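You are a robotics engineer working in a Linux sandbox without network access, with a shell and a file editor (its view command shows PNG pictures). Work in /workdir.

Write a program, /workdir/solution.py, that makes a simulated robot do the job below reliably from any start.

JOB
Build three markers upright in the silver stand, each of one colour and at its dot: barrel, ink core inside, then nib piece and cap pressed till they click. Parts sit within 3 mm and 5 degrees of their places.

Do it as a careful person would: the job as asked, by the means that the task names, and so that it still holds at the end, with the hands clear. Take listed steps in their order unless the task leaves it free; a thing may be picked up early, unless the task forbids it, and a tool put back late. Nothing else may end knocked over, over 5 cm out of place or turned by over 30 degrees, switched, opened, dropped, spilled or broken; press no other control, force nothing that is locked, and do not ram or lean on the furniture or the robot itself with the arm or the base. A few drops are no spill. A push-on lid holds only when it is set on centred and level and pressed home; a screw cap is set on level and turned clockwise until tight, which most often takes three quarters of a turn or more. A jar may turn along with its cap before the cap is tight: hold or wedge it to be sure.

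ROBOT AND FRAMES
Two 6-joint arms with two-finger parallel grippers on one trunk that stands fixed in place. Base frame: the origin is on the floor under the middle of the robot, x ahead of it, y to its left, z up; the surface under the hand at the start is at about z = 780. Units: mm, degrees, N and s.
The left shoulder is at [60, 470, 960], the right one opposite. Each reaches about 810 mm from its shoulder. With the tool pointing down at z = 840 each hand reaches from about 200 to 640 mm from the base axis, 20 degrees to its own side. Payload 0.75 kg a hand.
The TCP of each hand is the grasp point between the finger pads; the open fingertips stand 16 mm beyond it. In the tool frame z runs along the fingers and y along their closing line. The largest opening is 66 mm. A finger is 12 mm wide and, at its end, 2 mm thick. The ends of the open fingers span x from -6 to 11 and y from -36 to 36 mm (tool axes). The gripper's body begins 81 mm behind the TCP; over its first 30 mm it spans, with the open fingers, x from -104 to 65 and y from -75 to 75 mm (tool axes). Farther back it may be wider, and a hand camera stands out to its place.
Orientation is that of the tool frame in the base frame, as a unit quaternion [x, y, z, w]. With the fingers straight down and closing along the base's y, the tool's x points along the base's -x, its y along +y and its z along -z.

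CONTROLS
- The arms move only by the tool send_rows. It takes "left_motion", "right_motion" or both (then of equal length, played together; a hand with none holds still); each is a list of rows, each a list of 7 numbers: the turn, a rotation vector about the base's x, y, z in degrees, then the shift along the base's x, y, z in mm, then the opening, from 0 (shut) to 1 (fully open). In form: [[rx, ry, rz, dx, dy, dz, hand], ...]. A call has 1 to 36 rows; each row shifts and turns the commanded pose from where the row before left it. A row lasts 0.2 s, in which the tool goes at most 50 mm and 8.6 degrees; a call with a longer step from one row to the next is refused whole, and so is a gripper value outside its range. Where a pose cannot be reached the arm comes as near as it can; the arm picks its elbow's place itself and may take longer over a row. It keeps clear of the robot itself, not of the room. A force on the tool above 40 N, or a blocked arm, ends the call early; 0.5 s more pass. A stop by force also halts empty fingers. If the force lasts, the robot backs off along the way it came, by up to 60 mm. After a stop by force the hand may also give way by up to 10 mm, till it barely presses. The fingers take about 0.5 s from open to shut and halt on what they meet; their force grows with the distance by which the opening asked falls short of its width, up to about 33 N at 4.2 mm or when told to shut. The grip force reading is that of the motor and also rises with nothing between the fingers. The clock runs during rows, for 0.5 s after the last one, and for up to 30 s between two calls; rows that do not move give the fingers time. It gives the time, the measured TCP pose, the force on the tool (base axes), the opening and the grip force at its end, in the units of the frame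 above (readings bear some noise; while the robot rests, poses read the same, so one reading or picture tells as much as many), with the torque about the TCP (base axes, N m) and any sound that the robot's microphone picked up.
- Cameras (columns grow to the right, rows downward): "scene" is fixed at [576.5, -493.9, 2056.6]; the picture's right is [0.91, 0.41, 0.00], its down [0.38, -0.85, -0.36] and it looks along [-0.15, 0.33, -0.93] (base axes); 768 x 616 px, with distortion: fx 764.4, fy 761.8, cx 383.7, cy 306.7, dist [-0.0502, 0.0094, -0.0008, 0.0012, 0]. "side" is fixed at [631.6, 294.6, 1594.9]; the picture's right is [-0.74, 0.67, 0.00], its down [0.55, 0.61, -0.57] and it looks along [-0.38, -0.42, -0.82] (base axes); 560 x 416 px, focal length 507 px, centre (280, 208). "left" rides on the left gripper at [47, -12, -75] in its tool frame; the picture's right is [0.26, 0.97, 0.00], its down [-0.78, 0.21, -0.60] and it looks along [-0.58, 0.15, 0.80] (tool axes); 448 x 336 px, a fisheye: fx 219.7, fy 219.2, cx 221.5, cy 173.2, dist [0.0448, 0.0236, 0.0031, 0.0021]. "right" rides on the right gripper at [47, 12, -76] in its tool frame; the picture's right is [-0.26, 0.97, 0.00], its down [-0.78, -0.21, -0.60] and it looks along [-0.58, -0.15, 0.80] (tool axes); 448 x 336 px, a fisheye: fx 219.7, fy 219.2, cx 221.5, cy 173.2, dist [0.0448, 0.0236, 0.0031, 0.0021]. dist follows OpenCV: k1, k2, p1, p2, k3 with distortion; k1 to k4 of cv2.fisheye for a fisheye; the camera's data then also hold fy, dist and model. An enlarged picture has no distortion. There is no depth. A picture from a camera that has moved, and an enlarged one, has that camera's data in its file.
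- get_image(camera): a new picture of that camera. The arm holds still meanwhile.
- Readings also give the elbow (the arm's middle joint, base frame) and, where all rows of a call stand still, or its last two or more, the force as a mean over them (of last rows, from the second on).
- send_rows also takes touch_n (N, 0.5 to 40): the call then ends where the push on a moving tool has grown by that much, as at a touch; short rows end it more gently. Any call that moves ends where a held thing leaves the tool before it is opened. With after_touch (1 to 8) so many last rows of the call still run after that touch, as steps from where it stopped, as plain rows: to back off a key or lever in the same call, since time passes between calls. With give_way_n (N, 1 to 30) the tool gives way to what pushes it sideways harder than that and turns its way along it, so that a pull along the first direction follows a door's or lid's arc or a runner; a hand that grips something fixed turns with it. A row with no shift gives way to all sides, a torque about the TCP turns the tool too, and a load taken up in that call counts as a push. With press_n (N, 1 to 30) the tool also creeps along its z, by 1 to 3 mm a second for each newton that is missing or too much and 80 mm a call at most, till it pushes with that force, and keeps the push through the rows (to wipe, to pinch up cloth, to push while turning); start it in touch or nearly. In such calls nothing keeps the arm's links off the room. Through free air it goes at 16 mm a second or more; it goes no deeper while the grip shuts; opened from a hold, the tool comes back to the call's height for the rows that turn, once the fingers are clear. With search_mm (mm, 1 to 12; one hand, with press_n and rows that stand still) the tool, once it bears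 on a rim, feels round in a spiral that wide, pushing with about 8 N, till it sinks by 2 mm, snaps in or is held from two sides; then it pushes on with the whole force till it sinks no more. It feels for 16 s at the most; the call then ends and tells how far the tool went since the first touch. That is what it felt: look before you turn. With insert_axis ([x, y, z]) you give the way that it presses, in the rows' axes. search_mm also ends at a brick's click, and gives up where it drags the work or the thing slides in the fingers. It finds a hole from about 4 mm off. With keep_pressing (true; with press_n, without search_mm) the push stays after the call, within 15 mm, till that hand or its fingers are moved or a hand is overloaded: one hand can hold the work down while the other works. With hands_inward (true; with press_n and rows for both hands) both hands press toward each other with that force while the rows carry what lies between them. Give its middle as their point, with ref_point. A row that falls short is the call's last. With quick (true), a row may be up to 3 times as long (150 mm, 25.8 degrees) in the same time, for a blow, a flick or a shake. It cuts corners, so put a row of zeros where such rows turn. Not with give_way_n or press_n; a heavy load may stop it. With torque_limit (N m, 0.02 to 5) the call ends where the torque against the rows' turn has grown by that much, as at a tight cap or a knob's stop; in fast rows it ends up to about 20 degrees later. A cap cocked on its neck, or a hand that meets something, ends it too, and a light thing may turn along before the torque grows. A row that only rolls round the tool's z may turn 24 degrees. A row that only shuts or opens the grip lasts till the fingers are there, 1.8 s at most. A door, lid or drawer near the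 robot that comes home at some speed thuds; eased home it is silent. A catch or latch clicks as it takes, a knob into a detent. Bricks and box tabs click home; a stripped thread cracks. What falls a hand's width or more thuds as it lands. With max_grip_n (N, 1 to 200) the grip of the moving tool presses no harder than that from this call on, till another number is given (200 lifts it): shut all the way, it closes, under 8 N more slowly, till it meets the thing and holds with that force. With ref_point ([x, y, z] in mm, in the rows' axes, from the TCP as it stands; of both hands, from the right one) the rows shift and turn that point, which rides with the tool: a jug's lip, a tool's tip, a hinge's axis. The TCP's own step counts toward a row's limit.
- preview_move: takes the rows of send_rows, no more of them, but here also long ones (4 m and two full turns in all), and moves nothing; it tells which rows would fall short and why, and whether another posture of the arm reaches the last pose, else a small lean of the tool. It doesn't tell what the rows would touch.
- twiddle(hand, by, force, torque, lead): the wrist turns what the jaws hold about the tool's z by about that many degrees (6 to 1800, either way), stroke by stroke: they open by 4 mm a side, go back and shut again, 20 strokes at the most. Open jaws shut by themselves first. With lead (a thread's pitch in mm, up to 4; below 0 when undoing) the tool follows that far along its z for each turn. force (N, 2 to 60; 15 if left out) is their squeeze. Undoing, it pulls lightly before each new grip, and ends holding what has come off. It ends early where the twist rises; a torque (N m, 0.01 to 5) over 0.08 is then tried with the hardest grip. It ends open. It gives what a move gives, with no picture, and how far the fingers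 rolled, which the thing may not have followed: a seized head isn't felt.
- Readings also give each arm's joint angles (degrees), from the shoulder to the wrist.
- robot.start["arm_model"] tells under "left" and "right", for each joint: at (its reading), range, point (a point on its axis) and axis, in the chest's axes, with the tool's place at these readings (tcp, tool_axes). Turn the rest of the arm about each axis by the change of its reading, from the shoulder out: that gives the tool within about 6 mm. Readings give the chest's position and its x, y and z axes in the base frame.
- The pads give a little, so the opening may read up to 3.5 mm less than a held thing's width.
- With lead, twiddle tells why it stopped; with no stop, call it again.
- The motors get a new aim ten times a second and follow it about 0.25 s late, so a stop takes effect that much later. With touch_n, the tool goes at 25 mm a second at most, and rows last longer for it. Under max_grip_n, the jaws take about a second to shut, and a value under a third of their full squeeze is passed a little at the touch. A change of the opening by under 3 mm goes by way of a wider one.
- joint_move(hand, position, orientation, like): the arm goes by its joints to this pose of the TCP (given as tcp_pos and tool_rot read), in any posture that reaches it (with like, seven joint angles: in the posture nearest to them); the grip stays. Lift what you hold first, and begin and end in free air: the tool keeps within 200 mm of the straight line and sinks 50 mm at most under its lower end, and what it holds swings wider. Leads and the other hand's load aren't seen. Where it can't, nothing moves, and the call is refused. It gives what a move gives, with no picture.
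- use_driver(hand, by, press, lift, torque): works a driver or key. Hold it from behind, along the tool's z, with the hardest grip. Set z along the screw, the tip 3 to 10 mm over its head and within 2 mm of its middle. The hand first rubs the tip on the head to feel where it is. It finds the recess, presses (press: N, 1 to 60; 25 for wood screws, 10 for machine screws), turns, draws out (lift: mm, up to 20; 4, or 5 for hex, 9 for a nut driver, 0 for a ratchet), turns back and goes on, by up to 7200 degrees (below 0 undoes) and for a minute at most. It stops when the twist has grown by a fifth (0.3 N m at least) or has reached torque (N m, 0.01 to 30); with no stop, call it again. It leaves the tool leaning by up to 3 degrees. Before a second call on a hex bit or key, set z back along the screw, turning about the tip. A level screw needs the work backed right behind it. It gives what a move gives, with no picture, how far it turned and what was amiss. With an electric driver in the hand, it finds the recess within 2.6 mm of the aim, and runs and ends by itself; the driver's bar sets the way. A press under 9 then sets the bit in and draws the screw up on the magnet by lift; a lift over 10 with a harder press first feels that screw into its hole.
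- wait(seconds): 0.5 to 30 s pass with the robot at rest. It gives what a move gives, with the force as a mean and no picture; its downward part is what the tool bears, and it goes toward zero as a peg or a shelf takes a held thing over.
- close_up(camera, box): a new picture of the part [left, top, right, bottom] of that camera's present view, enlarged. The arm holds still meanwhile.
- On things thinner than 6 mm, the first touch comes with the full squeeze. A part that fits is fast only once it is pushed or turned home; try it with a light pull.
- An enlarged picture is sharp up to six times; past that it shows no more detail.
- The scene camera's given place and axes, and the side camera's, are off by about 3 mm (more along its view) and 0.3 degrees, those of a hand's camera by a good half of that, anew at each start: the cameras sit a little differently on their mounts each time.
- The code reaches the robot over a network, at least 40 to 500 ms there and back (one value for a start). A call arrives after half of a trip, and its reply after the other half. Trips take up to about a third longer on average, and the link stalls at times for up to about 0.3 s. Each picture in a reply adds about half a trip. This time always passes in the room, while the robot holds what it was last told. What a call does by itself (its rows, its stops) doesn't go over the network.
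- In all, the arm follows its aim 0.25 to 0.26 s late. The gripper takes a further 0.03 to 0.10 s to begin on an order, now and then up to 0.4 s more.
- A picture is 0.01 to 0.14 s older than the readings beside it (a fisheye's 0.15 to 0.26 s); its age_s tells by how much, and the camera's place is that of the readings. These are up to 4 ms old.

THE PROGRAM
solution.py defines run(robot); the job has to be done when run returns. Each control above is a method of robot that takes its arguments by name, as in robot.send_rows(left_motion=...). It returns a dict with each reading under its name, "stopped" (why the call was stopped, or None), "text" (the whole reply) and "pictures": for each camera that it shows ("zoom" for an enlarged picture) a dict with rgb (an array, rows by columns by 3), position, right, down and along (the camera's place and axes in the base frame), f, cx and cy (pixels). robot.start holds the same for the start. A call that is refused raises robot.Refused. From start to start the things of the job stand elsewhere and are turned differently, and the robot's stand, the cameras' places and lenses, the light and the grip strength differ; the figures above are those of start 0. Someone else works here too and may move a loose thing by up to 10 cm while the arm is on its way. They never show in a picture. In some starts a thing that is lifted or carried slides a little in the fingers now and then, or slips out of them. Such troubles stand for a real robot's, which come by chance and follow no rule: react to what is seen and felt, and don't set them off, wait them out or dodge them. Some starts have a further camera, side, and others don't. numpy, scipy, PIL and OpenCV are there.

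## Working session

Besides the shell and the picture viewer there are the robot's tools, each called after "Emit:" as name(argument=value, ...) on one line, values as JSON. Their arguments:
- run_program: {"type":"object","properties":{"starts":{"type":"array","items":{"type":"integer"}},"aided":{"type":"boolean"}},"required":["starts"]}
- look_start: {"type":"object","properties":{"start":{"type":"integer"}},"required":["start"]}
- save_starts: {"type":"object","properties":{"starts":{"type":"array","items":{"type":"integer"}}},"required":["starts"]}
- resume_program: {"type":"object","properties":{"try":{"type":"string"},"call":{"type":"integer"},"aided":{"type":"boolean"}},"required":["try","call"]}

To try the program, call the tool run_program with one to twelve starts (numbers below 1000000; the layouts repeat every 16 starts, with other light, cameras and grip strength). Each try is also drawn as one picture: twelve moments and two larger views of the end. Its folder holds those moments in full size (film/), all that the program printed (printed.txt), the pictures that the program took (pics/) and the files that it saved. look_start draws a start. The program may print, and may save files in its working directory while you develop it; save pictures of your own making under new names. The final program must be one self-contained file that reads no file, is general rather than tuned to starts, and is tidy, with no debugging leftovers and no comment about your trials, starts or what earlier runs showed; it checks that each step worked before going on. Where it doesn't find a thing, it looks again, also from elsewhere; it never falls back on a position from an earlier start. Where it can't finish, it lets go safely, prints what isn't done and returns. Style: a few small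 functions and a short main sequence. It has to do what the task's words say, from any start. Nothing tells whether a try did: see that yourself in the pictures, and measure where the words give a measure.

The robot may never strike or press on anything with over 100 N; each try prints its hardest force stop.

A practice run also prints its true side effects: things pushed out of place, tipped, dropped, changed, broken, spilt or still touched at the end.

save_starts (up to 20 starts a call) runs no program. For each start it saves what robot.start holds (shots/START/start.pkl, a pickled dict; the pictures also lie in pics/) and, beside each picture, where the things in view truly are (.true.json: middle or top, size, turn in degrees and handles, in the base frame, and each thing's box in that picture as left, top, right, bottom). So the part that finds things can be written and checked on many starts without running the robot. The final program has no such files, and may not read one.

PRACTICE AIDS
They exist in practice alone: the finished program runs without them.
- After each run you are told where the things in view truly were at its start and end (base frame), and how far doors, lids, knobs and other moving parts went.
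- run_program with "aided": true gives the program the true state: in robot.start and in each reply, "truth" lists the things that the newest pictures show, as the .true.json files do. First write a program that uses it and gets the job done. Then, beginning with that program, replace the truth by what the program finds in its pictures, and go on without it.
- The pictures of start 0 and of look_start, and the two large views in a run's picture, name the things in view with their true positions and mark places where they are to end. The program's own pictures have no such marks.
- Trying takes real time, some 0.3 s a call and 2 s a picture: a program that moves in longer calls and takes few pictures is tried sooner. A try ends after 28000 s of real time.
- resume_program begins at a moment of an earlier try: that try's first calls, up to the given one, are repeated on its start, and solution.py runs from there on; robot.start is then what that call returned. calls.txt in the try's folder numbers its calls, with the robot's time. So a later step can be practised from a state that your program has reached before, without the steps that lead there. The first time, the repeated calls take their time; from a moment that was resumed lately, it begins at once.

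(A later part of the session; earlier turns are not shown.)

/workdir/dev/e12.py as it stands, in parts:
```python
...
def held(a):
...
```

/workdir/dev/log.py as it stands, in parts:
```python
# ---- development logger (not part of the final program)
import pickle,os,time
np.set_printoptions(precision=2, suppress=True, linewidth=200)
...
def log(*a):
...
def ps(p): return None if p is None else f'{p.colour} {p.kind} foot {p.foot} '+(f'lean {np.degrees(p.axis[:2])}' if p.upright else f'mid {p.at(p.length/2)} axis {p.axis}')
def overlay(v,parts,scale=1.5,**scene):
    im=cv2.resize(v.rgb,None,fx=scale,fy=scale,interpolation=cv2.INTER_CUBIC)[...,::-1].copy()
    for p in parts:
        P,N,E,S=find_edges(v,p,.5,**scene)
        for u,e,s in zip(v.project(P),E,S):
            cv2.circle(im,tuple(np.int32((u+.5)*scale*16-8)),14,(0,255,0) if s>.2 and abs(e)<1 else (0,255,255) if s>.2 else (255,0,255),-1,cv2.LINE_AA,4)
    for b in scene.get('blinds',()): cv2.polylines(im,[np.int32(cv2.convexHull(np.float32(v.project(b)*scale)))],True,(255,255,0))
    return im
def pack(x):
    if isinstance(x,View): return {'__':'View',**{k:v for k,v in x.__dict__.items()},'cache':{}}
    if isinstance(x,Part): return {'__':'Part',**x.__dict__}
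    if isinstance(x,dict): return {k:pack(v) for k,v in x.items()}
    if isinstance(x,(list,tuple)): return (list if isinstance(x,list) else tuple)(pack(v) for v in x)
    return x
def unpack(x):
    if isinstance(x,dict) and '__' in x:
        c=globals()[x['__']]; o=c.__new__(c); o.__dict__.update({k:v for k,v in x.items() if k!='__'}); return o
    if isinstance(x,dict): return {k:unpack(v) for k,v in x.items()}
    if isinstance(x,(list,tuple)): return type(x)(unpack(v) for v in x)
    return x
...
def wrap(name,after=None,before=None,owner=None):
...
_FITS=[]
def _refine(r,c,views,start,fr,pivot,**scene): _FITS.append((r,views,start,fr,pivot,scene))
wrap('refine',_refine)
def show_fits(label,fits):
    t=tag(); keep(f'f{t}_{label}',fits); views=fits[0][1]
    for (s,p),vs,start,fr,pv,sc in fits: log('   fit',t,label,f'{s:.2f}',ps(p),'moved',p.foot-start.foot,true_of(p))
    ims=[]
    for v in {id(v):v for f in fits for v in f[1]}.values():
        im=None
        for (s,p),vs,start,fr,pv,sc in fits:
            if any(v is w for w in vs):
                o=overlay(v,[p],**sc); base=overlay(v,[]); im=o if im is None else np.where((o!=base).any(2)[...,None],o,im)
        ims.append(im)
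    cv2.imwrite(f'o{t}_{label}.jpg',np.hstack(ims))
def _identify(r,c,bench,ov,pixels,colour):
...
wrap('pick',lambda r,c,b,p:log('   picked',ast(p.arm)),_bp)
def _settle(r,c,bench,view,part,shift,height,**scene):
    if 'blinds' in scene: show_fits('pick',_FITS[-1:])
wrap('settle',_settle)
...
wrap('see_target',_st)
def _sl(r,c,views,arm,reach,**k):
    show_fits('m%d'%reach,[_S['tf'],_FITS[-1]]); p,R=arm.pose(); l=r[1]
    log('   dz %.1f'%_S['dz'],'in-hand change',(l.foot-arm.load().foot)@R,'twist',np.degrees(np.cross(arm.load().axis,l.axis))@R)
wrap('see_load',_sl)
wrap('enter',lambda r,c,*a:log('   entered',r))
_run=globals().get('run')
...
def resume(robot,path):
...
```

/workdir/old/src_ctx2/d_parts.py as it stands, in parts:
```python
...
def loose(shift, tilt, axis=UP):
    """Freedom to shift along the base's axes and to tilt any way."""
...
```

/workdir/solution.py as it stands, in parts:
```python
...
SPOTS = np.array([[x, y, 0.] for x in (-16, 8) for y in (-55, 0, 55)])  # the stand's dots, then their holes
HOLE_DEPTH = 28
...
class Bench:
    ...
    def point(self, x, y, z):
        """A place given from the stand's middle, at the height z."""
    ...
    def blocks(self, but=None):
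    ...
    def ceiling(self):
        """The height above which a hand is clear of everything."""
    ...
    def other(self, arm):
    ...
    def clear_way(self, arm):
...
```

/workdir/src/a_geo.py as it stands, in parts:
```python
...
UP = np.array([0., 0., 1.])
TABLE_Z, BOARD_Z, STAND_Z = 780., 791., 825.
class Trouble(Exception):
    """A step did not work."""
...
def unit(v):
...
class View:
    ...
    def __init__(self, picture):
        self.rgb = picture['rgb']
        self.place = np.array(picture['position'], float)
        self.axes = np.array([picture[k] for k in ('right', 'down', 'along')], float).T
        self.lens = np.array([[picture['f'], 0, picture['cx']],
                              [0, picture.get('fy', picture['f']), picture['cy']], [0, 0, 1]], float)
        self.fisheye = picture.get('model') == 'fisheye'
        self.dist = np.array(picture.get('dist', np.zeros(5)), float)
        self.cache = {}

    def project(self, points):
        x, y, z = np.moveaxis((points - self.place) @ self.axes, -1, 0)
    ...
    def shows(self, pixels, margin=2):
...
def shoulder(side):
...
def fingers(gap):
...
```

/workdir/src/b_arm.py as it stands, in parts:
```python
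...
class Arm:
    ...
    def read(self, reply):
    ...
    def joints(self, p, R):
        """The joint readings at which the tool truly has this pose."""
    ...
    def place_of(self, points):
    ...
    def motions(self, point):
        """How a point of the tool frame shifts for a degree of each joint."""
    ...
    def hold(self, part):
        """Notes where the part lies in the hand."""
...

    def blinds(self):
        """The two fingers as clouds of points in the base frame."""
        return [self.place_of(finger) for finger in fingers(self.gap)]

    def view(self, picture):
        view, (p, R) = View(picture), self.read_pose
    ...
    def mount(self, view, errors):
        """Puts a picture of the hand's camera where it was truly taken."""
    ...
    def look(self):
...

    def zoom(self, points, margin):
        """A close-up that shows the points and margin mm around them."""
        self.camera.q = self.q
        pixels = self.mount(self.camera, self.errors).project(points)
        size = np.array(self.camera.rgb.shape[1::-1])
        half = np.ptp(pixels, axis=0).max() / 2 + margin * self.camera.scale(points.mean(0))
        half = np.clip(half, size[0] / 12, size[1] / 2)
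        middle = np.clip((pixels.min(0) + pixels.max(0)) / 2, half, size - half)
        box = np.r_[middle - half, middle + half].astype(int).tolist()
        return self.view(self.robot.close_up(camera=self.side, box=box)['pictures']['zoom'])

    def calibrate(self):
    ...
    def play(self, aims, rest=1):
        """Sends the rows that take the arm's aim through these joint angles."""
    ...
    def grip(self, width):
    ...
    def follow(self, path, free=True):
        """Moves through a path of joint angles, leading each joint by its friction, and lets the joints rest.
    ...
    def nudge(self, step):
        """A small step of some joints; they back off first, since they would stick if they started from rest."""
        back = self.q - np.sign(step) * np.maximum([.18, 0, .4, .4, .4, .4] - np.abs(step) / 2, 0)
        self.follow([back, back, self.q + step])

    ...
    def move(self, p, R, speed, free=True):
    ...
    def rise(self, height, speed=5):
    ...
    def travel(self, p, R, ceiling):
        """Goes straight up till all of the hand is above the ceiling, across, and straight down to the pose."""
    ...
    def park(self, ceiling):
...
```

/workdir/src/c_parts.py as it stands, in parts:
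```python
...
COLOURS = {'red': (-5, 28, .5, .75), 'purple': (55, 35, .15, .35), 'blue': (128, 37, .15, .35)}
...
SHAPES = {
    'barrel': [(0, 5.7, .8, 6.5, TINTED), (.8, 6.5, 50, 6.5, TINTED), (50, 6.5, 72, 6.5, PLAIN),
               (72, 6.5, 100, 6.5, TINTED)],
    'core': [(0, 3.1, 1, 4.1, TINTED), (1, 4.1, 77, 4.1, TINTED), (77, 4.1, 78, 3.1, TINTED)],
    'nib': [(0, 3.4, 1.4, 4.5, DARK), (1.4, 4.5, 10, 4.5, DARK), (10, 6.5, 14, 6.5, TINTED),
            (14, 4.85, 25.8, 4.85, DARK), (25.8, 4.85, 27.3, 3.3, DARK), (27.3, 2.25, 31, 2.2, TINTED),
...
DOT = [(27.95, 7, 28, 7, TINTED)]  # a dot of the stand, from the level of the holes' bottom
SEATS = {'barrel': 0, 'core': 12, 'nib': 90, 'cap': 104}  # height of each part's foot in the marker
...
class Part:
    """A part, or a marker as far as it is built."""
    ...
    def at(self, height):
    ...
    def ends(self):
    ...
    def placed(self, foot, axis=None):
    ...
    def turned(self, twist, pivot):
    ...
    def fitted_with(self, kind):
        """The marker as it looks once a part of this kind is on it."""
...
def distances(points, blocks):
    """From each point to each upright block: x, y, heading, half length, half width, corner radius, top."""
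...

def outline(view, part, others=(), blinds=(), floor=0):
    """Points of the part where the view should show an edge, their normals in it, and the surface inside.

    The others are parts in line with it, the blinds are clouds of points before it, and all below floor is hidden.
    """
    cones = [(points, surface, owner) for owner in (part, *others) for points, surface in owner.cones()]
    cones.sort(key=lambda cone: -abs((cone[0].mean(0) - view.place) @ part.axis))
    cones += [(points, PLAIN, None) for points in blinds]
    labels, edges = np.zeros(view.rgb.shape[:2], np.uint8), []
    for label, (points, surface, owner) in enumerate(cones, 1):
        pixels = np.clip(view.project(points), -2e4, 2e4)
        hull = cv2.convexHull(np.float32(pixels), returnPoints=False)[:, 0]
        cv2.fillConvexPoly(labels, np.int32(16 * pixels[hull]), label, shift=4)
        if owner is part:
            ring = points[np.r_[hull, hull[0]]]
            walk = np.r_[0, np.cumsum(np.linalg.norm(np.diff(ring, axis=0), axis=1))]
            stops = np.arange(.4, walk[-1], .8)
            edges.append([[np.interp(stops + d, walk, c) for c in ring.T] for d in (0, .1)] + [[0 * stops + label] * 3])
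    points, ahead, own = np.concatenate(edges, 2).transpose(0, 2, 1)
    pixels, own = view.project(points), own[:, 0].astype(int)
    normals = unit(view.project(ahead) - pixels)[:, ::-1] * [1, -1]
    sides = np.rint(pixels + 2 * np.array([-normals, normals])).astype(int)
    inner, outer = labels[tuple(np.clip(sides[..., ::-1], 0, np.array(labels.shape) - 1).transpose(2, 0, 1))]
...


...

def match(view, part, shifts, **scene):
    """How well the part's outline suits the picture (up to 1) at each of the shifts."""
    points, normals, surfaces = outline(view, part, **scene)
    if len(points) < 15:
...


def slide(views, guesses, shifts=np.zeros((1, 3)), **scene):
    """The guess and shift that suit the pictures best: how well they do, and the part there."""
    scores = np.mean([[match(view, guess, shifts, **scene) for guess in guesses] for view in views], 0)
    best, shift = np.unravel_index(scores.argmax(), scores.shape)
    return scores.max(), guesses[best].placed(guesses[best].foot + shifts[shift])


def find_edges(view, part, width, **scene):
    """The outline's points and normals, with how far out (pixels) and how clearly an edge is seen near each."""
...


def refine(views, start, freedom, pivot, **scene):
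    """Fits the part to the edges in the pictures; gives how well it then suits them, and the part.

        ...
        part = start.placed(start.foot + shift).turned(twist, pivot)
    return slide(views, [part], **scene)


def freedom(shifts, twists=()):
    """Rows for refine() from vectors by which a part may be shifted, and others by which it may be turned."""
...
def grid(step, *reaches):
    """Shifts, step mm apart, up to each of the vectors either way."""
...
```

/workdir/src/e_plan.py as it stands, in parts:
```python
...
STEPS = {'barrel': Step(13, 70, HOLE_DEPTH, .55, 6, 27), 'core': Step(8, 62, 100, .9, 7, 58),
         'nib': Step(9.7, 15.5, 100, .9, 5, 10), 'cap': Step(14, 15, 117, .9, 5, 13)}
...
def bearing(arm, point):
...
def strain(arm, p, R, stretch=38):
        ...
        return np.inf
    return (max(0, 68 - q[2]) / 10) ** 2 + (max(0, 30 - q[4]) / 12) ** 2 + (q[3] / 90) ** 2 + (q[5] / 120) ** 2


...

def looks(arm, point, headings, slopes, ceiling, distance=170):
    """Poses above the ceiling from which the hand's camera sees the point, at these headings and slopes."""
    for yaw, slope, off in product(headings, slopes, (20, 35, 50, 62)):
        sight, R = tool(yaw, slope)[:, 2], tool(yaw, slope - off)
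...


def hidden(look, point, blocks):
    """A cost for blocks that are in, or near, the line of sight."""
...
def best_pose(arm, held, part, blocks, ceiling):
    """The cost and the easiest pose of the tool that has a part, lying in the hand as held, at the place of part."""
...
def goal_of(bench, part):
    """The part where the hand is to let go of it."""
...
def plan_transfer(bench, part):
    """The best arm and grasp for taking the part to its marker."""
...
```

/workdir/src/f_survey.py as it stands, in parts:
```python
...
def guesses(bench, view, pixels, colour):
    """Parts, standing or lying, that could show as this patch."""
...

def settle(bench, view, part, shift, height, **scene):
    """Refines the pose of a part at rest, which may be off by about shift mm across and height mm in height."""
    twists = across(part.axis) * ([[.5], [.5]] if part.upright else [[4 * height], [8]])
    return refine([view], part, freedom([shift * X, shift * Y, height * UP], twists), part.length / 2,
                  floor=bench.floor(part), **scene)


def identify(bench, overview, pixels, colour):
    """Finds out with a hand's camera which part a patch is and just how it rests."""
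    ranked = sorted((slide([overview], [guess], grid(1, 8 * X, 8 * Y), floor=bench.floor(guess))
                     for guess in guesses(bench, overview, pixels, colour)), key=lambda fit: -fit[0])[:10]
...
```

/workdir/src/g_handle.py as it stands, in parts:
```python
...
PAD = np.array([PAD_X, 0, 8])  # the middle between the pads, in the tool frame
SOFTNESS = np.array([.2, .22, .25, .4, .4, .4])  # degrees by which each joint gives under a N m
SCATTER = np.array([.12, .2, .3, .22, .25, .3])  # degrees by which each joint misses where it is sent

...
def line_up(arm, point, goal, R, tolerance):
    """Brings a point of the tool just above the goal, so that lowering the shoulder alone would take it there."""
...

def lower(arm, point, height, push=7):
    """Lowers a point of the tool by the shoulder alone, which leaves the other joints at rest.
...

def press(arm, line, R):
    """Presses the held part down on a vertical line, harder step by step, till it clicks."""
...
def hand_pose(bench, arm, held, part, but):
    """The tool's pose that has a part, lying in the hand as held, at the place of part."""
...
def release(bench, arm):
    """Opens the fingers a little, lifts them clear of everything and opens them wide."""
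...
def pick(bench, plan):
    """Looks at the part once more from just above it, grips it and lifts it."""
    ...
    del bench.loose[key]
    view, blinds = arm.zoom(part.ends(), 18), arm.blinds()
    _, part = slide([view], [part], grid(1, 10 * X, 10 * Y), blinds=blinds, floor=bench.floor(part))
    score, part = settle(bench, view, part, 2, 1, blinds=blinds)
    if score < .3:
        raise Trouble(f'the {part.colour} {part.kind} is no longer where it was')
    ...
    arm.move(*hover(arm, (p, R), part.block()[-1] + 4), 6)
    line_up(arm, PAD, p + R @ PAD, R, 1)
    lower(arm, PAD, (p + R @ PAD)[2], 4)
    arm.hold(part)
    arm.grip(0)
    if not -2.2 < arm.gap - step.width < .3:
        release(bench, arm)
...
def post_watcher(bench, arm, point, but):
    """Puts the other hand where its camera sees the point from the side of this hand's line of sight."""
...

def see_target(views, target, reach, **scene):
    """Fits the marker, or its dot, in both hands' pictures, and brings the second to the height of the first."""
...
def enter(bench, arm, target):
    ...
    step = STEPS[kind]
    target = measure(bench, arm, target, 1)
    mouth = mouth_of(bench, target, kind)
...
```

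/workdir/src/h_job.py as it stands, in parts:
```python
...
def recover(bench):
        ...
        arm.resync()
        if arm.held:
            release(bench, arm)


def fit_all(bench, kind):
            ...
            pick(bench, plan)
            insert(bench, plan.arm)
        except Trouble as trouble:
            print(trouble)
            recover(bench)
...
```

```bash
cd /workdir; python3 - <<'EOF'
def sub(f,a,b):
    s=open(f).read(); assert a in s,(f,a); open(f,'w').write(s.replace(a,b))
sub('src/a_geo.py',"        self.cache = {}\n","        self.cache = {}\n        self.blinds, self.parts = [], []  # clouds of points that hide things in it, and parts known to be in it\n")
f='src/c_parts.py'
sub(f,'''def outline(view, part, others=(), blinds=(), floor=0):
    """Points of the part where the view should show an edge, their normals in it, and the surface inside.

    The others are parts in line with it, the blinds are clouds of points before it, and all below floor is hidden.
    """
''','''def outline(view, part, floor):
    """Points of the part above floor where the view should show an edge, their normals, and the surface inside."""
    others = [other for other in view.parts if other.kind != part.kind]
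''')
sub(f,'for points in blinds]','for points in view.blinds]')
s=open(f).read()
s=s.replace('def match(view, part, shifts, **scene)','def match(view, part, shifts, floor)').replace('outline(view, part, **scene)','outline(view, part, floor)')
s=s.replace('def slide(views, guesses, shifts=np.zeros((1, 3)), **scene)','def slide(views, guesses, shifts, floor)').replace('match(view, guess, shifts, **scene)','match(view, guess, shifts, floor)')
s=s.replace('def find_edges(view, part, width, **scene)','def find_edges(view, part, width, floor)').replace('def refine(views, start, freedom, pivot, **scene)','def refine(views, start, freedom, pivot, floor)')
s=s.replace('find_edges(view, part, width, **scene)','find_edges(view, part, width, floor)').replace('slide(views, [part], **scene)','slide(views, [part], np.zeros((1, 3)), floor)')
s=s.replace('''    best, shift = np.unravel_index(scores.argmax(), scores.shape)
    return scores.max(), guesses''','''    best, shift = np.unravel_index((scores - .002 * np.linalg.norm(shifts, axis=1)).argmax(), scores.shape)
    return scores[best, shift], guesses''')
assert '**scene' not in s
open(f,'w').write(s)
f='src/f_survey.py'
sub(f,'def settle(bench, view, part, shift, height, **scene)','def settle(bench, view, part, shift, height)')
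sub(f,''', part.length / 2,
                  floor=bench.floor(part), **scene)''',', part.length / 2, bench.floor(part))')
sub(f,'floor=bench.floor(guess)','bench.floor(guess)')
f='src/b_arm.py'
sub(f,'''    def blinds(self):
        """The two fingers as clouds of points in the base frame."""
        return [self.place_of(finger) for finger in fingers(self.gap)]

''','')
sub(f,'''    def zoom(self, points, margin):
        """A close-up that shows the points and margin mm around them."""
        self.camera.q = self.q
        pixels = self.mount(self.camera, self.errors).project(points)
''','''    def pixels(self, points, q):
        """Where the hand's camera would show the points at these joint angles."""
        self.camera.q = q
        return self.mount(self.camera, self.errors).project(points)

    def zoom(self, points, margin):
        """A close-up that shows the points and margin mm around them."""
        pixels = self.pixels(points, self.q)
''')
sub(f,'''        return self.view(self.robot.close_up(camera=self.side, box=box)['pictures']['zoom'])
''','''        view = self.view(self.robot.close_up(camera=self.side, box=box)['pictures']['zoom'])
        view.blinds = [self.place_of(finger) for finger in fingers(self.gap)]
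        view.parts = [self.load()] if self.held else []
        return view
''')
sub(f,"self.follow([back, back, self.q + step])","self.follow([back, back, (back + self.q + step) / 2, self.q + step])")
f='src/e_plan.py'
sub(f,'(max(0, 30 - q[4]) / 12) ** 2','(max(0, 42 - q[4]) / 16) ** 2')
sub(f,'def looks(arm, point, headings, slopes, ceiling, distance=170):','def looks(arm, point, headings, slopes, ceiling, distance=170):')
sub(f,'product(headings, slopes, (20, 35, 50, 62))','product(headings, slopes, (5,) if arm.held else (20, 35, 50, 62))')
f='src/g_handle.py'
s=open(f).read()
s=s.replace('[.12, .2, .3, .22, .25, .3]','[.12, .2, .3, .35, .25, .3]')
a=s.index('def lower'); b=s.index('def press')
s=s[:a]+'''def lower(arm, point, height):
    """Lowers a point of the tool by the shoulder alone, which leaves the other joints at rest.

    It ends at the height or on something that is in the way, and gives how far it is still above the height.
    """
    rate, leads = -arm.motions(point)[1, 2], arm.leads(arm.q)
    start, end = arm.q + leads.mean(0), arm.q + leads.mean(0)
    left = arm.place_of(point)[2] - height
    start[1] = arm.q[1] + leads[0, 1] - .3
    end[1] = arm.q[1] + leads[0, 1] + left / rate
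    arm.play([*np.linspace(start, end, int(left / 2.5) + 2), end, end], rest=0)
    return arm.place_of(point)[2] - height


'''+s[b:]
s=s.replace('''    view, blinds = arm.zoom(part.ends(), 18), arm.blinds()
    _, part = slide([view], [part], grid(1, 10 * X, 10 * Y), blinds=blinds, floor=bench.floor(part))
    score, part = settle(bench, view, part, 2, 1, blinds=blinds)
''','''    view = arm.zoom(part.ends(), 18)
    score, part = settle(bench, view, slide([view], [part], grid(1, 10 * X, 10 * Y), bench.floor(part))[1], 2, 1)
''')
s=s.replace("line_up(arm, PAD, p + R @ PAD, R, 1)\n    lower(arm, PAD, (p + R @ PAD)[2], 4)","line_up(arm, PAD, p + R @ PAD, R, 1.3)\n    lower(arm, PAD, (p + R @ PAD)[2])")
a=s.index('def see_target')
s=s[:a]+'''def see_target(views, target, reach):
    """Fits the marker, or its dot, in both hands' pictures, and brings the second to the height of the first."""
    top, floor = target.length, STAND_Z - 4 if target.kind == 'dot' else STAND_Z + 1
    twists = [] if target.kind == 'dot' else [2 * X, 2 * Y]
    _, target = slide(views, [target], grid(1, 5 * reach * X, 5 * reach * Y, 4 * reach * UP), floor)
    _, target = refine(views, target, freedom(2 * np.eye(3), twists), top, floor)
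    fits = [refine([view], slide([view], [target], grid(.5, 3 * UP), floor)[1], freedom([UP]), top, floor)[1]
            for view in views]
    views[1].place = views[1].place + fits[0].foot - fits[1].foot
    return refine(views, fits[0], freedom(np.eye(3), twists), top, floor)


def see_load(views, arm, reach, floor):
    """Fits the held part, which may have slid or swivelled between the pads, in both hands' pictures."""
    load, closing = arm.load(), arm.pose()[1][:, 1]
    pivot, sideways = (arm.place_of(PAD) - load.foot) @ load.axis, np.cross(closing, load.axis)
    swivels = [load.turned(twist, pivot) for twist in grid(3, 12 * reach * closing)]
    _, load = slide(views, swivels, grid(1, 7 * reach * load.axis, 4 * reach * sideways, 3 * reach * closing), floor)
    return refine(views, load, freedom([2 * load.axis, 2 * sideways, closing], [3 * closing, sideways]), pivot, floor)


def measure(bench, arm, target, reach, glance=None):
    """Measures where the held part and its target are, searching as widely as reach says; gives the target."""
    load = arm.load()
    points = np.vstack([load.at([0, min(load.length, 55)]), target.at([max(target.length - 30, 27), target.length])])
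    own, side = (a.zoom(points, 10 + 4 * reach) for a in (arm, bench.other(arm)))
    side.blinds, side.parts = side.blinds + own.blinds, own.parts
    score, target = see_target([glance or own, side], target, reach)
    if score < .25:
        raise Trouble(f'the {target.colour} marker is not where it should be')
    own.parts = side.parts = [target]
    score, load = see_load([own, side], arm, reach, target.ends()[1, 2] + .5 if load.radius <= target.radius else 0)
    if score < .25:
        raise Trouble(f'the {load.colour} {load.kind} is not where it should be in the hand')
    arm.hold(load)
    return target


def mouth_of(bench, target, kind):
    """The point at which the foot of a part of this kind meets what guides it."""
    return target.at(STEPS[kind].mouth) + (kind == 'barrel') * bench.axes @ (SPOTS[3] - SPOTS[0])


def approach(bench, arm, target):
    """Takes the held part to a little above its target; where the hand won't see that from there, it looks first."""
    goal, top, glance = goal_of(bench, arm.held), target.ends()[1], None
    p, R = hand_pose(bench, arm, arm.held, goal, target)
    p = p + (top[2] + 20 - goal.foot[2]) * UP
    if not arm.camera.shows(arm.pixels(top, arm.joints(p, R)), 16):
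        options = looks(arm, top, bearing(arm, top) + np.arange(-20, 21, 10), (20, 30, 40, 50), bench.ceiling())
        arm.travel(*min(options, key=lambda look: look.cost).pose, bench.ceiling())
        glance = arm.zoom(target.at([max(target.length - 30, 27), target.length]), 20)
    arm.travel(p, R, bench.ceiling())
    return glance


def enter(bench, arm, target, glance):
    """Brings the held part's foot a little way into its target; tells whether it is in."""
    kind, step = arm.held.kind, STEPS[arm.held.kind]
    _, R = hand_pose(bench, arm, arm.held, goal_of(bench, arm.held), target)
    target = measure(bench, arm, target, 1, glance)
    _, R = hand_pose(bench, arm, arm.held, goal_of(bench, arm.held), bench.markers[target.colour])
    mouth = mouth_of(bench, target, kind)
    line_up(arm, arm.held.foot, mouth, R, step.tolerance)
    for _ in range(2):
        if lower(arm, arm.held.foot, mouth[2] - step.entry) < step.entry - 2.5:
            with suppress(Trouble):
                mouth = mouth_of(bench, measure(bench, arm, target, 0), kind)
                return np.linalg.norm((arm.load().foot - mouth)[:2]) < 2.5
            break
    return False


def insert(bench, arm):
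    """Puts the held part in its place, presses it home if it is one that clicks, and lets go."""
    kind, colour = arm.held.kind, arm.held.colour
    target, goal = bench.markers[colour], goal_of(bench, arm.held)
    for attempt in range(6):
        glance = approach(bench, arm, target)
        if attempt == 0:
            post_watcher(bench, arm, mouth_of(bench, target, kind), target)
        if enter(bench, arm, target, glance):
            break
        arm.rise(14, 4)
    else:
        raise Trouble(f'the {colour} {kind} does not go in')
    R = hand_pose(bench, arm, arm.held, goal, target)[1]
    arm.move(goal.foot - R @ arm.held.foot, R, 4, free=False)
    if kind in ('nib', 'cap'):
        press(arm, goal.foot, R)
    if arm.load().foot[2] > goal.foot[2] + 6 and not arm.clicked:
        raise Trouble(f'the {colour} {kind} is stuck')
    release(bench, arm)


def confirm(bench, watcher, kind, colour):
    """Checks that a part that has been let go of sits in its place, and notes it."""
    marker = bench.markers[colour]
    part = Part(kind, colour, bench.holes[colour] + (SEATS[kind] - HOLE_DEPTH) * UP)
    view = watcher.zoom(part.at([max(0, part.length - 70), part.length + 15]), 15)
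    view.parts = [marker]
    aside = unit(np.cross(UP, part.foot - view.place))
    floor = marker.ends()[1, 2] + 1 if part.radius <= marker.radius else 0
    rises = np.arange(16, 50, 2) if kind == 'core' else np.arange(-3, 25)
    score, seen = slide([view], [part.placed(part.foot + rise * UP) for rise in rises], grid(.7, 5 * aside), floor)
    if score > .4 and seen.foot[2] > part.foot[2] + 4:
        bench.loose[kind, colour] = seen
        raise Trouble(f'the {colour} {kind} stands proud')
    if score <= .4 and kind != 'core':
        raise Trouble(f'the {colour} {kind} is not in its place')
    bench.markers[colour] = part if kind == 'barrel' else marker if kind == 'core' else marker.fitted_with(kind)
    bench.due[colour].remove(kind)


def put_down(bench, arm):
    """Stands the held part on a free place of the board."""
    spots = [bench.point(x, y, BOARD_Z) for x in (-90, -55, -15) for y in range(-220, 221, 20)]
    places = [arm.held.placed(spot, UP) for spot in spots if distances(spot[None], bench.blocks()[2:]).min() > 22]
    options = [(*best_pose(arm, arm.held, place, bench.blocks(), bench.ceiling()), place) for place in places]
    _, pose, place = min(options, key=lambda option: option[0] + abs(option[2].foot[1] - shoulder(arm.side)[1]) / 200)
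    bench.clear_way(arm)
    arm.travel(pose[0] + 14 * UP, pose[1], bench.ceiling())
    lower(arm, arm.held.foot, BOARD_Z - 2)
    bench.loose[place.kind, place.colour] = place
    release(bench, arm)
'''
s=s.replace('''    _, R = hand_pose(bench, arm, arm.held, goal_of(bench, arm.held), target)
    target = measure''','''    target = measure''')
s=s.replace('''    arm.hold(part)
    arm.grip(0)''','''    arm.hold(part)
    arm.clicked = False
    arm.grip(0)''')
open(f,'w').write(s)
f='src/h_job.py'
sub(f,'''        if arm.held:
            release(bench, arm)
''','''        if arm.held and (arm.clicked or arm.gap < STEPS[arm.held.kind].width - 4):
            release(bench, arm)
        elif arm.held:
            put_down(bench, arm)
''')
sub(f,"            insert(bench, plan.arm)\n","            insert(bench, plan.arm)\n            confirm(bench, bench.other(plan.arm), kind, plan.part.colour)\n")
f='dev/log.py'
s=open(f).read()
s=s.replace("def overlay(v,parts,scale=1.5,**scene):","def overlay(v,parts,scale=1.5,floor=0):").replace("find_edges(v,p,.5,**scene)","find_edges(v,p,.5,floor)").replace("scene.get('blinds',())","v.blinds")
s=s.replace("def _refine(r,c,views,start,fr,pivot,**scene): _FITS.append((r,views,start,fr,pivot,scene))","def _refine(r,c,views,start,fr,pivot,floor): _FITS.append((r,[copy.copy(v) for v in views],start,fr,pivot,floor))").replace("import pickle,os,time","import pickle,os,time,copy")
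a=s.index("    ims=[]\n"); b=s.index("    cv2.imwrite(f'o{t}")
s=s[:a]+'''    ims={}
    for (s,p),vs,start,fr,pv,sc in fits:
        for v in vs:
            o=overlay(v,[p],floor=sc); base=overlay(v,[]); k=id(v.rgb); ims[k]=o if k not in ims else np.where((o!=base).any(2)[...,None],o,ims[k])
    ims=list(ims.values())
'''+s[b:]
s=s.replace("return {'__':'View',**{k:v for k,v in x.__dict__.items()},'cache':{}}","return {'__':'View',**{k:pack(v) for k,v in x.__dict__.items() if k!='cache'},'cache':{}}")
s=s.replace("o.__dict__.update({k:v for k,v in x.items() if k!='__'}); return o","o.__dict__.update({'blinds':[],'parts':[]} if c is View else {}); o.__dict__.update({k:unpack(v) for k,v in x.items() if k!='__'}); return o")
s=s.replace('''def _settle(r,c,bench,view,part,shift,height,**scene):
    if 'blinds' in scene:''','''def _settle(r,c,bench,view,part,shift,height):
    if height==1:''')
s=s.replace("def _sl(r,c,views,arm,reach,**k):","def _sl(r,c,views,arm,reach,floor):")
s=s.replace("wrap('enter'","""def _slide(r,c,views,guesses,shifts,floor): _S['slide']=(r,views,guesses[0],None,0,floor)
wrap('slide',_slide)
def _confirm(f):
    def g(*a):
        try: f(*a)
        finally: show_fits('ok',[_S['slide']])
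    return g
confirm=_confirm(confirm)
wrap('confirm'); wrap('put_down',lambda r,c,b,a:log('put down')); wrap('recover',lambda r,c,b:log('recovered'))
wrap('enter'""")
open(f,'w').write(s)
EOF
cat > dev/e15.py <<'EOF'
def run(robot):
    bench=resume(robot,'/workdir/runs/025_start3/state081.pkl')
    for c in COLOURS: bench.markers[c]=Part('dot',c,bench.holes[c]+bench.axes@(SPOTS[0]-SPOTS[3])-HOLE_DEPTH*UP,UP,DOT)
    for kind in SHAPES:
        for c in ['red']:
            plan=plan_transfer(bench,bench.loose[kind,c]); pick(bench,plan); insert(bench,plan.arm); confirm(bench,bench.other(plan.arm),kind,c)
    bench.park(); log('end')
EOF
./build.sh dev/log.py dev/e15.py; python3 -m pyflakes solution.py 2>&1 | head
```

```text
python3.13: No module named pyflakes
```

Emit:
resume_program(try="025_start3", call=81, aided=true)

```text
start 3: the program crashed; ended at 588 s after 96 calls; force stops 0; side effects: refill red nose is still touched; picture: runs/032_start3/film.png
truly, at the start (base frame, mm): red marker barrel middle [505.0, 170.0, 841.0], turned -90.0 degrees; red ink core middle [505.0, -222.0, 830.0], turned -90.0 degrees; purple marker barrel middle [505.0, 222.0, 841.0], turned -90.0 degrees; purple ink core middle [505.0, -118.0, 830.0], turned -90.0 degrees; blue marker barrel middle [505.0, 118.0, 841.0], turned -90.0 degrees; blue ink core middle [505.0, -170.0, 830.0], turned -90.0 degrees; red nib piece middle [435.0, 306.0, 786.0], turned 23.0 degrees; red marker cap middle [328.0, -133.0, 798.0], turned 1.0 degrees; purple nib piece middle [364.0, 109.0, 809.0], turned -105.0 degrees; purple marker cap middle [332.0, -179.0, 787.0], turned 91.0 degrees; blue nib piece middle [445.0, 196.0, 809.0], turned -68.0 degrees; blue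 marker cap middle [320.0, -202.0, 798.0], turned 91.0 degrees; marker stand middle [465.0, 0.0, 808.0], turned -90.0 degrees; marker parts board middle [450.0, 0.0, 796.0], turned -90.0 degrees; dark green fine tip cap middle [659.0, 222.0, 787.0], turned 54.0 degrees; dark green marker middle [722.0, 178.0, 787.0], turned -126.0 degrees
truly, at the end (base frame, mm): red marker barrel middle [473.0, 55.0, 847.0], turned -119.0 degrees; red ink core middle [473.0, 54.0, 848.0], turned -113.0 degrees; purple marker barrel middle [505.0, 222.0, 841.0], turned -90.0 degrees; purple ink core middle [505.0, -118.0, 830.0], turned -90.0 degrees; blue marker barrel middle [505.0, 118.0, 841.0], turned -90.0 degrees; blue ink core middle [505.0, -170.0, 830.0], turned -90.0 degrees; red nib piece middle [508.0, 80.0, 919.0], turned -177.0 degrees; red marker cap middle [328.0, -133.0, 798.0], turned 1.0 degrees; purple nib piece middle [364.0, 109.0, 809.0], turned -105.0 degrees; purple marker cap middle [332.0, -179.0, 787.0], turned 91.0 degrees; blue nib piece middle [445.0, 196.0, 809.0], turned -68.0 degrees; blue marker cap middle [320.0, -202.0, 798.0], turned 91.0 degrees; marker stand middle [465.0, 0.0, 808.0], turned -90.0 degrees; marker parts board middle [450.0, 0.0, 796.0], turned -90.0 degrees; light green marker middle [676.0, -96.0, 790.0], turned 157.0 degrees; white card panel middle [648.0, -295.0, 780.0]
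truly, parts that move: spray button slides from 0 (shut) to 6 (open) mm: -0 at the start, -0 to -0 on the way, -0 at the end
Traceback (most recent call last):
  File "solution.py", line 1413, in run
    plan=plan_transfer(bench,bench.loose[kind,c]); pick(bench,plan); insert(bench,plan.arm); confirm(bench,bench.other(plan.arm),kind,c)
                                                                     ~~~~~~^^^^^^^^^^^^^^^^
  File "solution.py", line 1341, in g
    try: r=f(*a,**k)
           ~^^^^^^^^
  File "solution.py", line 1182, in insert
    if enter(bench, arm, target, glance):
       ~~~~~^^^^^^^^^^^^^^^^^^^^^^^^^^^^
  File "solution.py", line 1341, in g
    try: r=f(*a,**k)
           ~^^^^^^^^
  File "solution.py", line 1164, in enter
    line_up(arm, arm.held.foot, mouth, R, step.tolerance)
    ~~~~~~~^^^^^^^^^^^^^^^^^^^^^^^^^^^^^^^^^^^^^^^^^^^^^^
  File "solution.py", line 1341, in g
    try: r=f(*a,**k)
           ~^^^^^^^^
  File "solution.py", line 996, in line_up
    raise Trouble('the hand does not line up')
<run_path>.Trouble: the hand does not line up
```

```bash
cd /workdir; cat > lg <<'EOF'
#!/bin/bash
# usage: lg RUN [grep pattern]
d=$(ls -d /workdir/runs/$1* | head -1); grep -E "${2:-.}" $d/log.txt | sed 's/  */ /g; s/\([ [-]\)0\.\([0-9]\)/\1.\2/g; s/\[ /[/g; s/ \]/]/g; s/np\.//g' | cut -c1-${W:-200}
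EOF
chmod +x lg; ./lg 032
```

```text
[0 t0 r1] PICK left cost .2 red barrel foot [504.69 171.57 789.87] lean [.01 -.46] grasp tilt 23 
[3 t258 r13] fit 001 pick .85 red barrel foot [503.65 172.93 789.4] lean [-.01 -.4] moved [-.05 .37 -.47] TRUE [505.0, 170.0, 841.0] tilt 0
[5 t264 r19] line_up 1 calls; off [.64 .28 7.09] q [36.44 27.64 87.77 -10.18 43.67 20.61]
[6 t265 r22] lower 1 calls; left 1.1 at [504.26 172.84 870.22] push .8
[8 t269 r31] picked left p [503.32 170.74 907.82] q [36.59 26.06 85.55 -9.29 47.7 19.72] aim-q [-.03 -1.3 -.46 -.06 -.1 .02] gap 11.8 push -1.1
[10 t281 r50] watcher [272.63 -214.9 932.73] sight [.58 .73 -.38] own [.32 -.26 -.91] holder q [44.7 34.22 66.29 1.51 57.6 -7.]
[12 t281 r54] fit 002 m1 .98 red dot foot [448.53 56.92 797.76] lean [0. 0.] moved [-.02 .03 .06] 
[12 t281 r54] fit 002 m1 .86 red barrel foot [475.27 54.69 849.52] lean [-.23 1.15] moved [-.98 .92 .39] TRUE [476.0, 54.0, 899.0] tilt 1
[12 t281 r54] dz .2 in-hand change [-3.44 2.86 -3.46] twist [.32 -1.04 -.13]
[14 t287 r61] line_up 2 calls; off [1.21 -.63 4.12] q [44.95 35.39 67.89 .79 55.59 -5.6]
[15 t289 r64] lower 1 calls; left -.1 at [472.39 57.48 819.65] push -.1
[17 t289 r67] fit 003 m0 1.00 red dot foot [448.45 57.18 797.86] lean [0. 0.] moved [-.05 .07 .2] 
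[17 t289 r67] fit 003 m0 .81 red barrel foot [472.16 57.27 817.91] lean [.09 .25] moved [-.23 -.21 -1.74] TRUE [474.0, 55.0, 868.0] tilt 1
[17 t289 r67] dz .2 in-hand change [.6 -.31 1.64] twist [-.25 -.91 .09]
[17 t289 r67] entered True
[20 t296 r76] DONE red barrel TRUE [473.0, 55.0, 847.0] tilt 0
[21 t296 r78] fit 004 ok .93 red barrel foot [471.12 56.17 798.] lean [0. 0.] moved [-1.12 .88 4.] TRUE [473.0, 55.0, 847.0] tilt 0
[21 t296 r78] PICK right cost 2.2 red core foot [501.98 -222.79 791.63] lean [-.11 .17] grasp tilt 38 TRUE [505.0, -222.0, 830.0] tilt 0
[24 t308 r88] fit 005 pick 1.00 red core foot [502.26 -223.02 791.21] lean [-.14 .15] moved [.28 .77 -.42] TRUE [505.0, -222.0, 830.0] tilt 0
[26 t312 r91] line_up 1 calls; off [.5 .87 7.37] q [15.88 26.14 96.99 48.21 47.16 -88.68]
[27 t314 r93] lower 1 calls; left .6 at [501.7 -222.59 863.79] push 1.4
[29 t318 r99] picked right p [503.14 -224.67 898.67] q [15.9 24.58 94.98 45.23 50.11 -84.49] aim-q [-.16 -1.45 -.51 .19 .38 .07] gap 7.5 push -1.2
[33 t334 r123] watcher [450.67 179.84 972.51] sight [.24 -.89 -.39] own [.4 .36 -.84] holder q [51.56 41.44 46.02 .51 54. 6.71]
[35 t334 r126] fit 006 m1 .71 red barrel foot [472.64 57.49 794.06] lean [.06 .56] moved [.01 0. -.03] TRUE [473.0, 55.0, 847.0] tilt 0
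[35 t334 r126] fit 006 m1 .92 red core foot [475.61 58.54 916.3] lean [-.45 -.69] moved [.17 .01 .26] TRUE [476.0, 57.0, 957.0] tilt 0
[35 t334 r126] dz -4.6 in-hand change [-2.84 .87 3.08] twist [-.31 -.77 .22]
[37 t339 r133] line_up 2 calls; off [.14 1.43 9.23] q [51.77 41.95 47.31 .33 52.82 8.32]
[38 t342 r137] lower 1 calls; left -.1 at [472.73 59.36 886.99] push 1.6
[40 t342 r140] fit 007 m0 .74 red barrel foot [474.19 56.39 793.85] lean [-.69 .89] moved [.76 .29 -.03] TRUE [473.0, 55.0, 847.0] tilt 1
[40 t342 r140] fit 007 m0 .95 red core foot [472.94 59.08 886.98] lean [1.47 .29] moved [.21 -.28 -.01] TRUE [474.0, 57.0, 925.0] tilt 2
[40 t342 r140] dz -4.5 in-hand change [.06 -.35 -.04] twist [-.13 .18 .1]
[40 t342 r140] entered True
[43 t350 r154] DONE red core TRUE [473.0, 54.0, 848.0] tilt 0
[44 t350 r155] fit 008 ok .02 red core foot [472.94 55.47 825.] lean [0. 0.] moved [.69 .19 0.] TRUE [473.0, 54.0, 848.0] tilt 0
[44 t350 r156] PICK left cost 12.3 red nib foot [440.64 290.3 787.29] mid [434. 307.56 786.89] axis [-.36 .93 -.02] grasp tilt 53 TRUE [435.0, 306.0, 786.0] tilt 97
[48 t367 r177] fit 009 pick .77 red nib foot [440.57 283.41 787.86] mid [435.18 301.11 787.7] axis [-.29 .96 -.01] moved [-1.07 .11 .57] TRUE [435.0, 306.0, 786.0] tilt 97
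[50 t371 r181] line_up 1 calls; off [2.84 -.48 6.39] q [6.69 23.75 123.49 66.72 37.48 55.61]
[51 t373 r183] lower 1 calls; left .6 at [433.76 307.18 792.2] push 3.7
[53 t377 r189] picked left p [431.01 314.35 823.27] q [6.62 20.3 123.02 61.09 39.92 62.6] aim-q [.02 -1.2 -.22 .1 -.13 .31] gap 8.4 push -1.7
[56 t391 r212] watcher [510.79 -157.57 935.54] sight [-.11 .92 -.37] own [.81 .27 -.52] holder q [61.17 36.48 72.05 -57.2 64.07 93.04]
[58 t391 r215] fit 010 m1 .88 red barrel foot [471.14 57. 796.83] lean [-.45 -.82] moved [.04 .08 0.] TRUE [473.0, 55.0, 847.0] tilt 0
[58 t391 r215] fit 010 m1 .76 red nib foot [464.92 55.48 914.9] lean [4.73 .39] moved [.99 -.18 -.08] TRUE [469.0, 55.0, 934.0] tilt 6
[58 t391 r215] dz -.0 in-hand change [6.4 2.65 -3.82] twist [-.25 4.77 .34]
[59 t397 r226] ! send_rows left hand out of reach, approached as far as the arm can: row 17 (row 17: the arm can't take that pose from this posture; short by 4.0 mm and 3.0 degrees)
[62 t403 r237] ! send_rows left hand out of reach, approached as far as the arm can: row 3 (row 3: the arm is stretched; short by 4.0 mm and 8.0 degrees)
[64 t407 r246] ! send_rows left hand out of reach, approached as far as the arm can: row 5 (row 5: the arm is stretched; short by 2.0 mm and 8.0 degrees)
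[66 t413 r257] ! send_rows left hand out of reach, approached as far as the arm can: row 6 (row 6: the arm is stretched; short by 2.0 mm and 5.0 degrees)
[68 t417 r264] ! send_rows left hand out of reach, approached as far as the arm can: row 4 (row 4: the arm is stretched; short by 2.0 mm and 8.0 degrees)
[70 t423 r274] ! send_rows left hand out of reach, approached as far as the arm can: row 8 (row 8: the arm is stretched; short by 3.0 mm and 7.0 degrees)
[72 t426 r279] ! send_rows left hand out of reach, approached as far as the arm can: row 2 (row 2: the arm is stretched; short by 3.0 mm and 5.0 degrees)
[74 t434 r290] ! send_rows left hand out of reach, approached as far as the arm can: row 10 (row 10: the arm is stretched; short by 4.0 mm and 8.0 degrees)
[75 t434 r291] ! send_rows left hand out of reach, approached as far as the arm can: row 1 (row 1: the arm is stretched; short by 6.0 mm and 8.0 degrees)
[76 t440 r301] ! send_rows left hand out of reach, approached as far as the arm can: row 24 (row 24: the arm can't take that pose from this posture; short by 2.0 mm and 3.0 degrees)
[90 t542 r474] ! send_rows left hand out of reach, approached as far as the arm can: row 34 (row 34: the arm can't take that pose from this posture; short by 10.0 mm and 1.0 degrees)
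[93 t564 r506] ! send_rows left hand out of reach, approached as far as the arm can: row 31 (row 31: the arm can't take that pose from this posture; short by 3.0 mm and 3.0 degrees)
[96 t588 r539] TROUBLE in line_up : the hand does not line up
[96 t588 r539] TROUBLE in enter : the hand does not line up
[96 t588 r539] TROUBLE in insert : the hand does not line up
```

```bash
cd /workdir; d=runs/032_start3; python3 - <<'EOF'
import cv2,numpy as np
d='runs/032_start3/'
rows=[]
for names in (['o006_m1'],['o009_pick','o010_m1']):
    im=np.hstack([cv2.imread(d+n+'.jpg') for n in names]); rows.append(im)
w=max(r.shape[1] for r in rows); im=np.vstack([np.pad(r,((0,0),(0,w-r.shape[1]),(0,0))) for r in rows]); cv2.imwrite('view/a.png',cv2.resize(im,None,fx=.85,fy=.85,interpolation=cv2.INTER_AREA))
EOF
```

```text
(no output)
```

View /workdir/view/a.png

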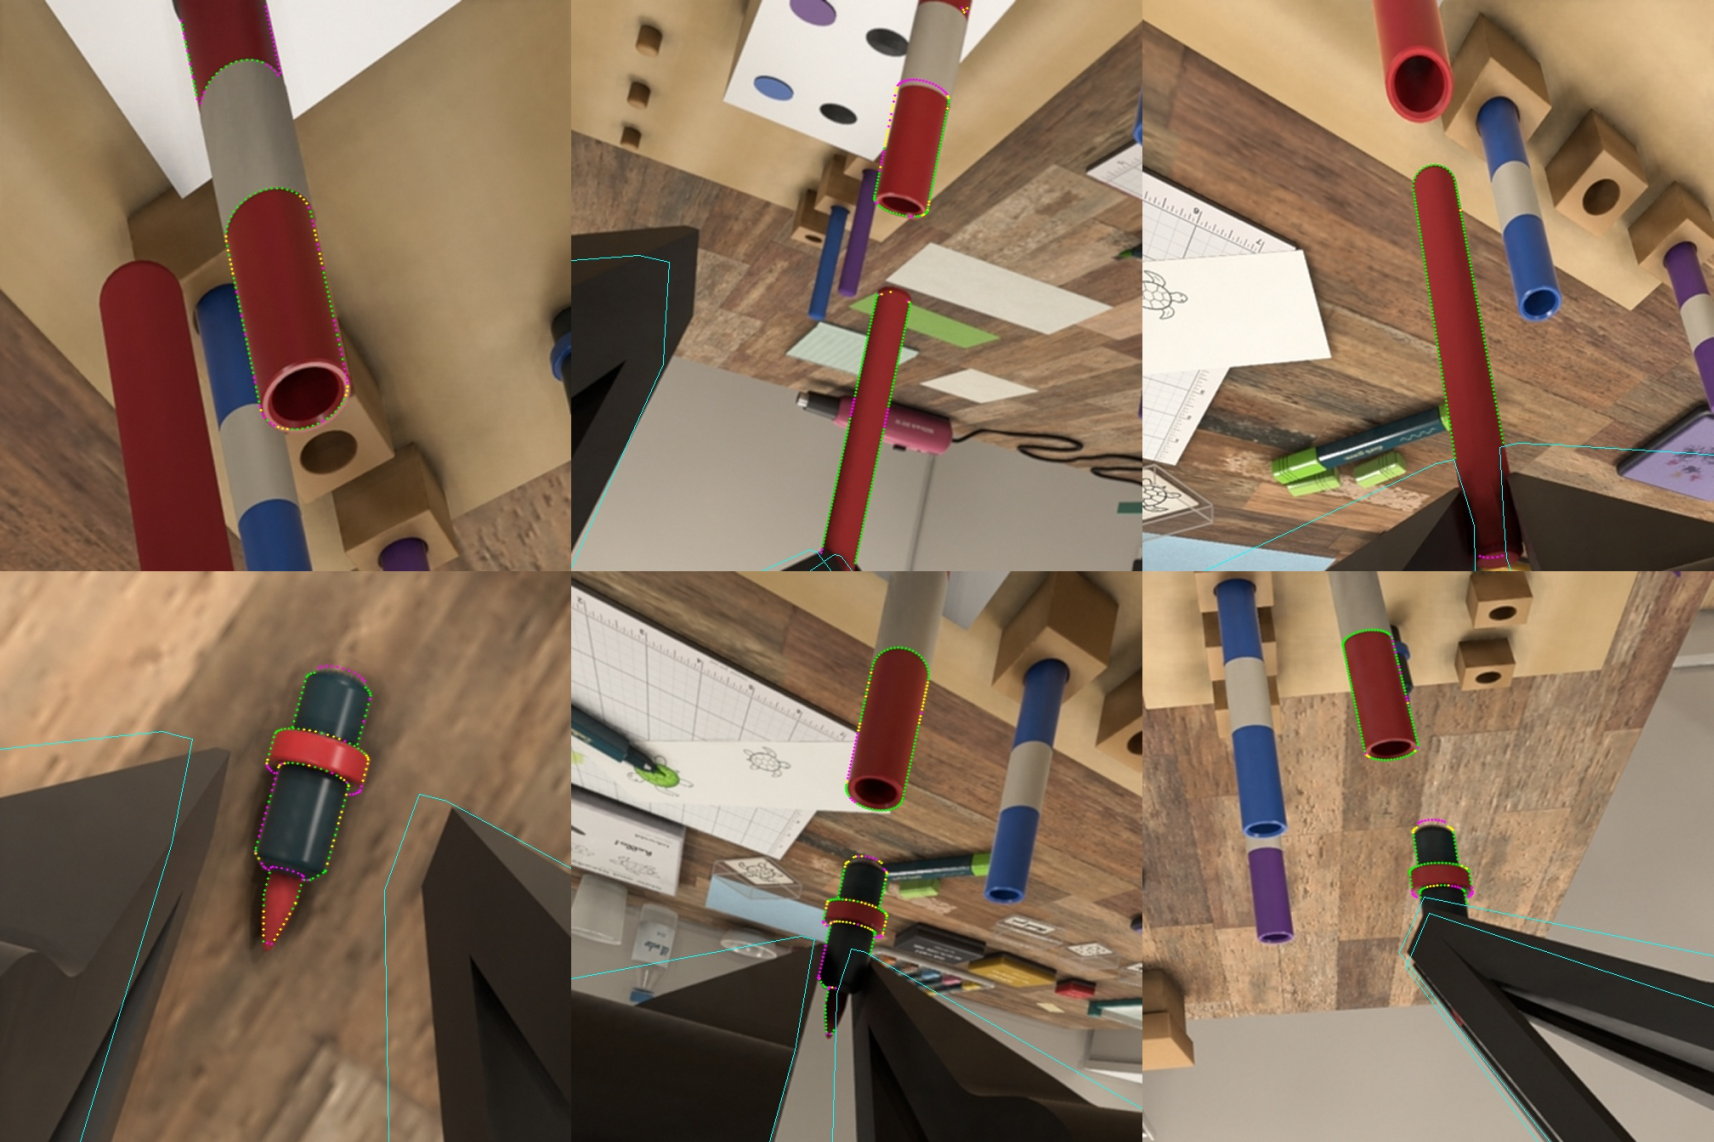

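```bash
cd /workdir; ls runs/025_start3/pics | head -30 | tr '\n' ' '; ls runs/010_start9/pics | wc -l; python3 - <<'EOF'
import cv2,numpy as np,glob
rows=[]
for r in ('025_start3','010_start9','010_start14','010_start34'):
    row=[]
    for side in ('left','right'):
        fs=sorted(glob.glob(f'runs/{r}/pics/*_{side}.png')); ims=[cv2.imread(f) for f in fs]; ims=[i for i in ims if i.shape[:2]==(336,448)]
        print(r,side,len(ims)); ims=ims[-7:]
        m=np.max(ims,0); row.append(cv2.resize(m[120:300,90:360],None,fx=2,fy=2,interpolation=cv2.INTER_CUBIC))
    rows.append(np.vstack(row))
cv2.imwrite('view/a.png',cv2.resize(np.hstack(rows),None,fx=.85,fy=.85))
EOF
```

```text
000_left.json 000_left.png 000_right.json 000_right.png 000_scene.json 000_scene.png 000_side.json 000_side.png 007_scene.json 007_scene.png 008_zoom.json 008_zoom.png 011_left.json 011_left.png 013_left.json 013_left.png 016_left.json 016_left.png 019_left.json 019_left.png 021_left.json 021_left.png 024_left.json 024_left.png 027_left.json 027_left.png 030_left.json 030_left.png 032_left.json 032_left.png 112
025_start3 left 10
025_start3 right 9
010_start9 left 27
010_start9 right 27
010_start14 left 27
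010_start14 right 27
010_start34 left 27
010_start34 right 27
```

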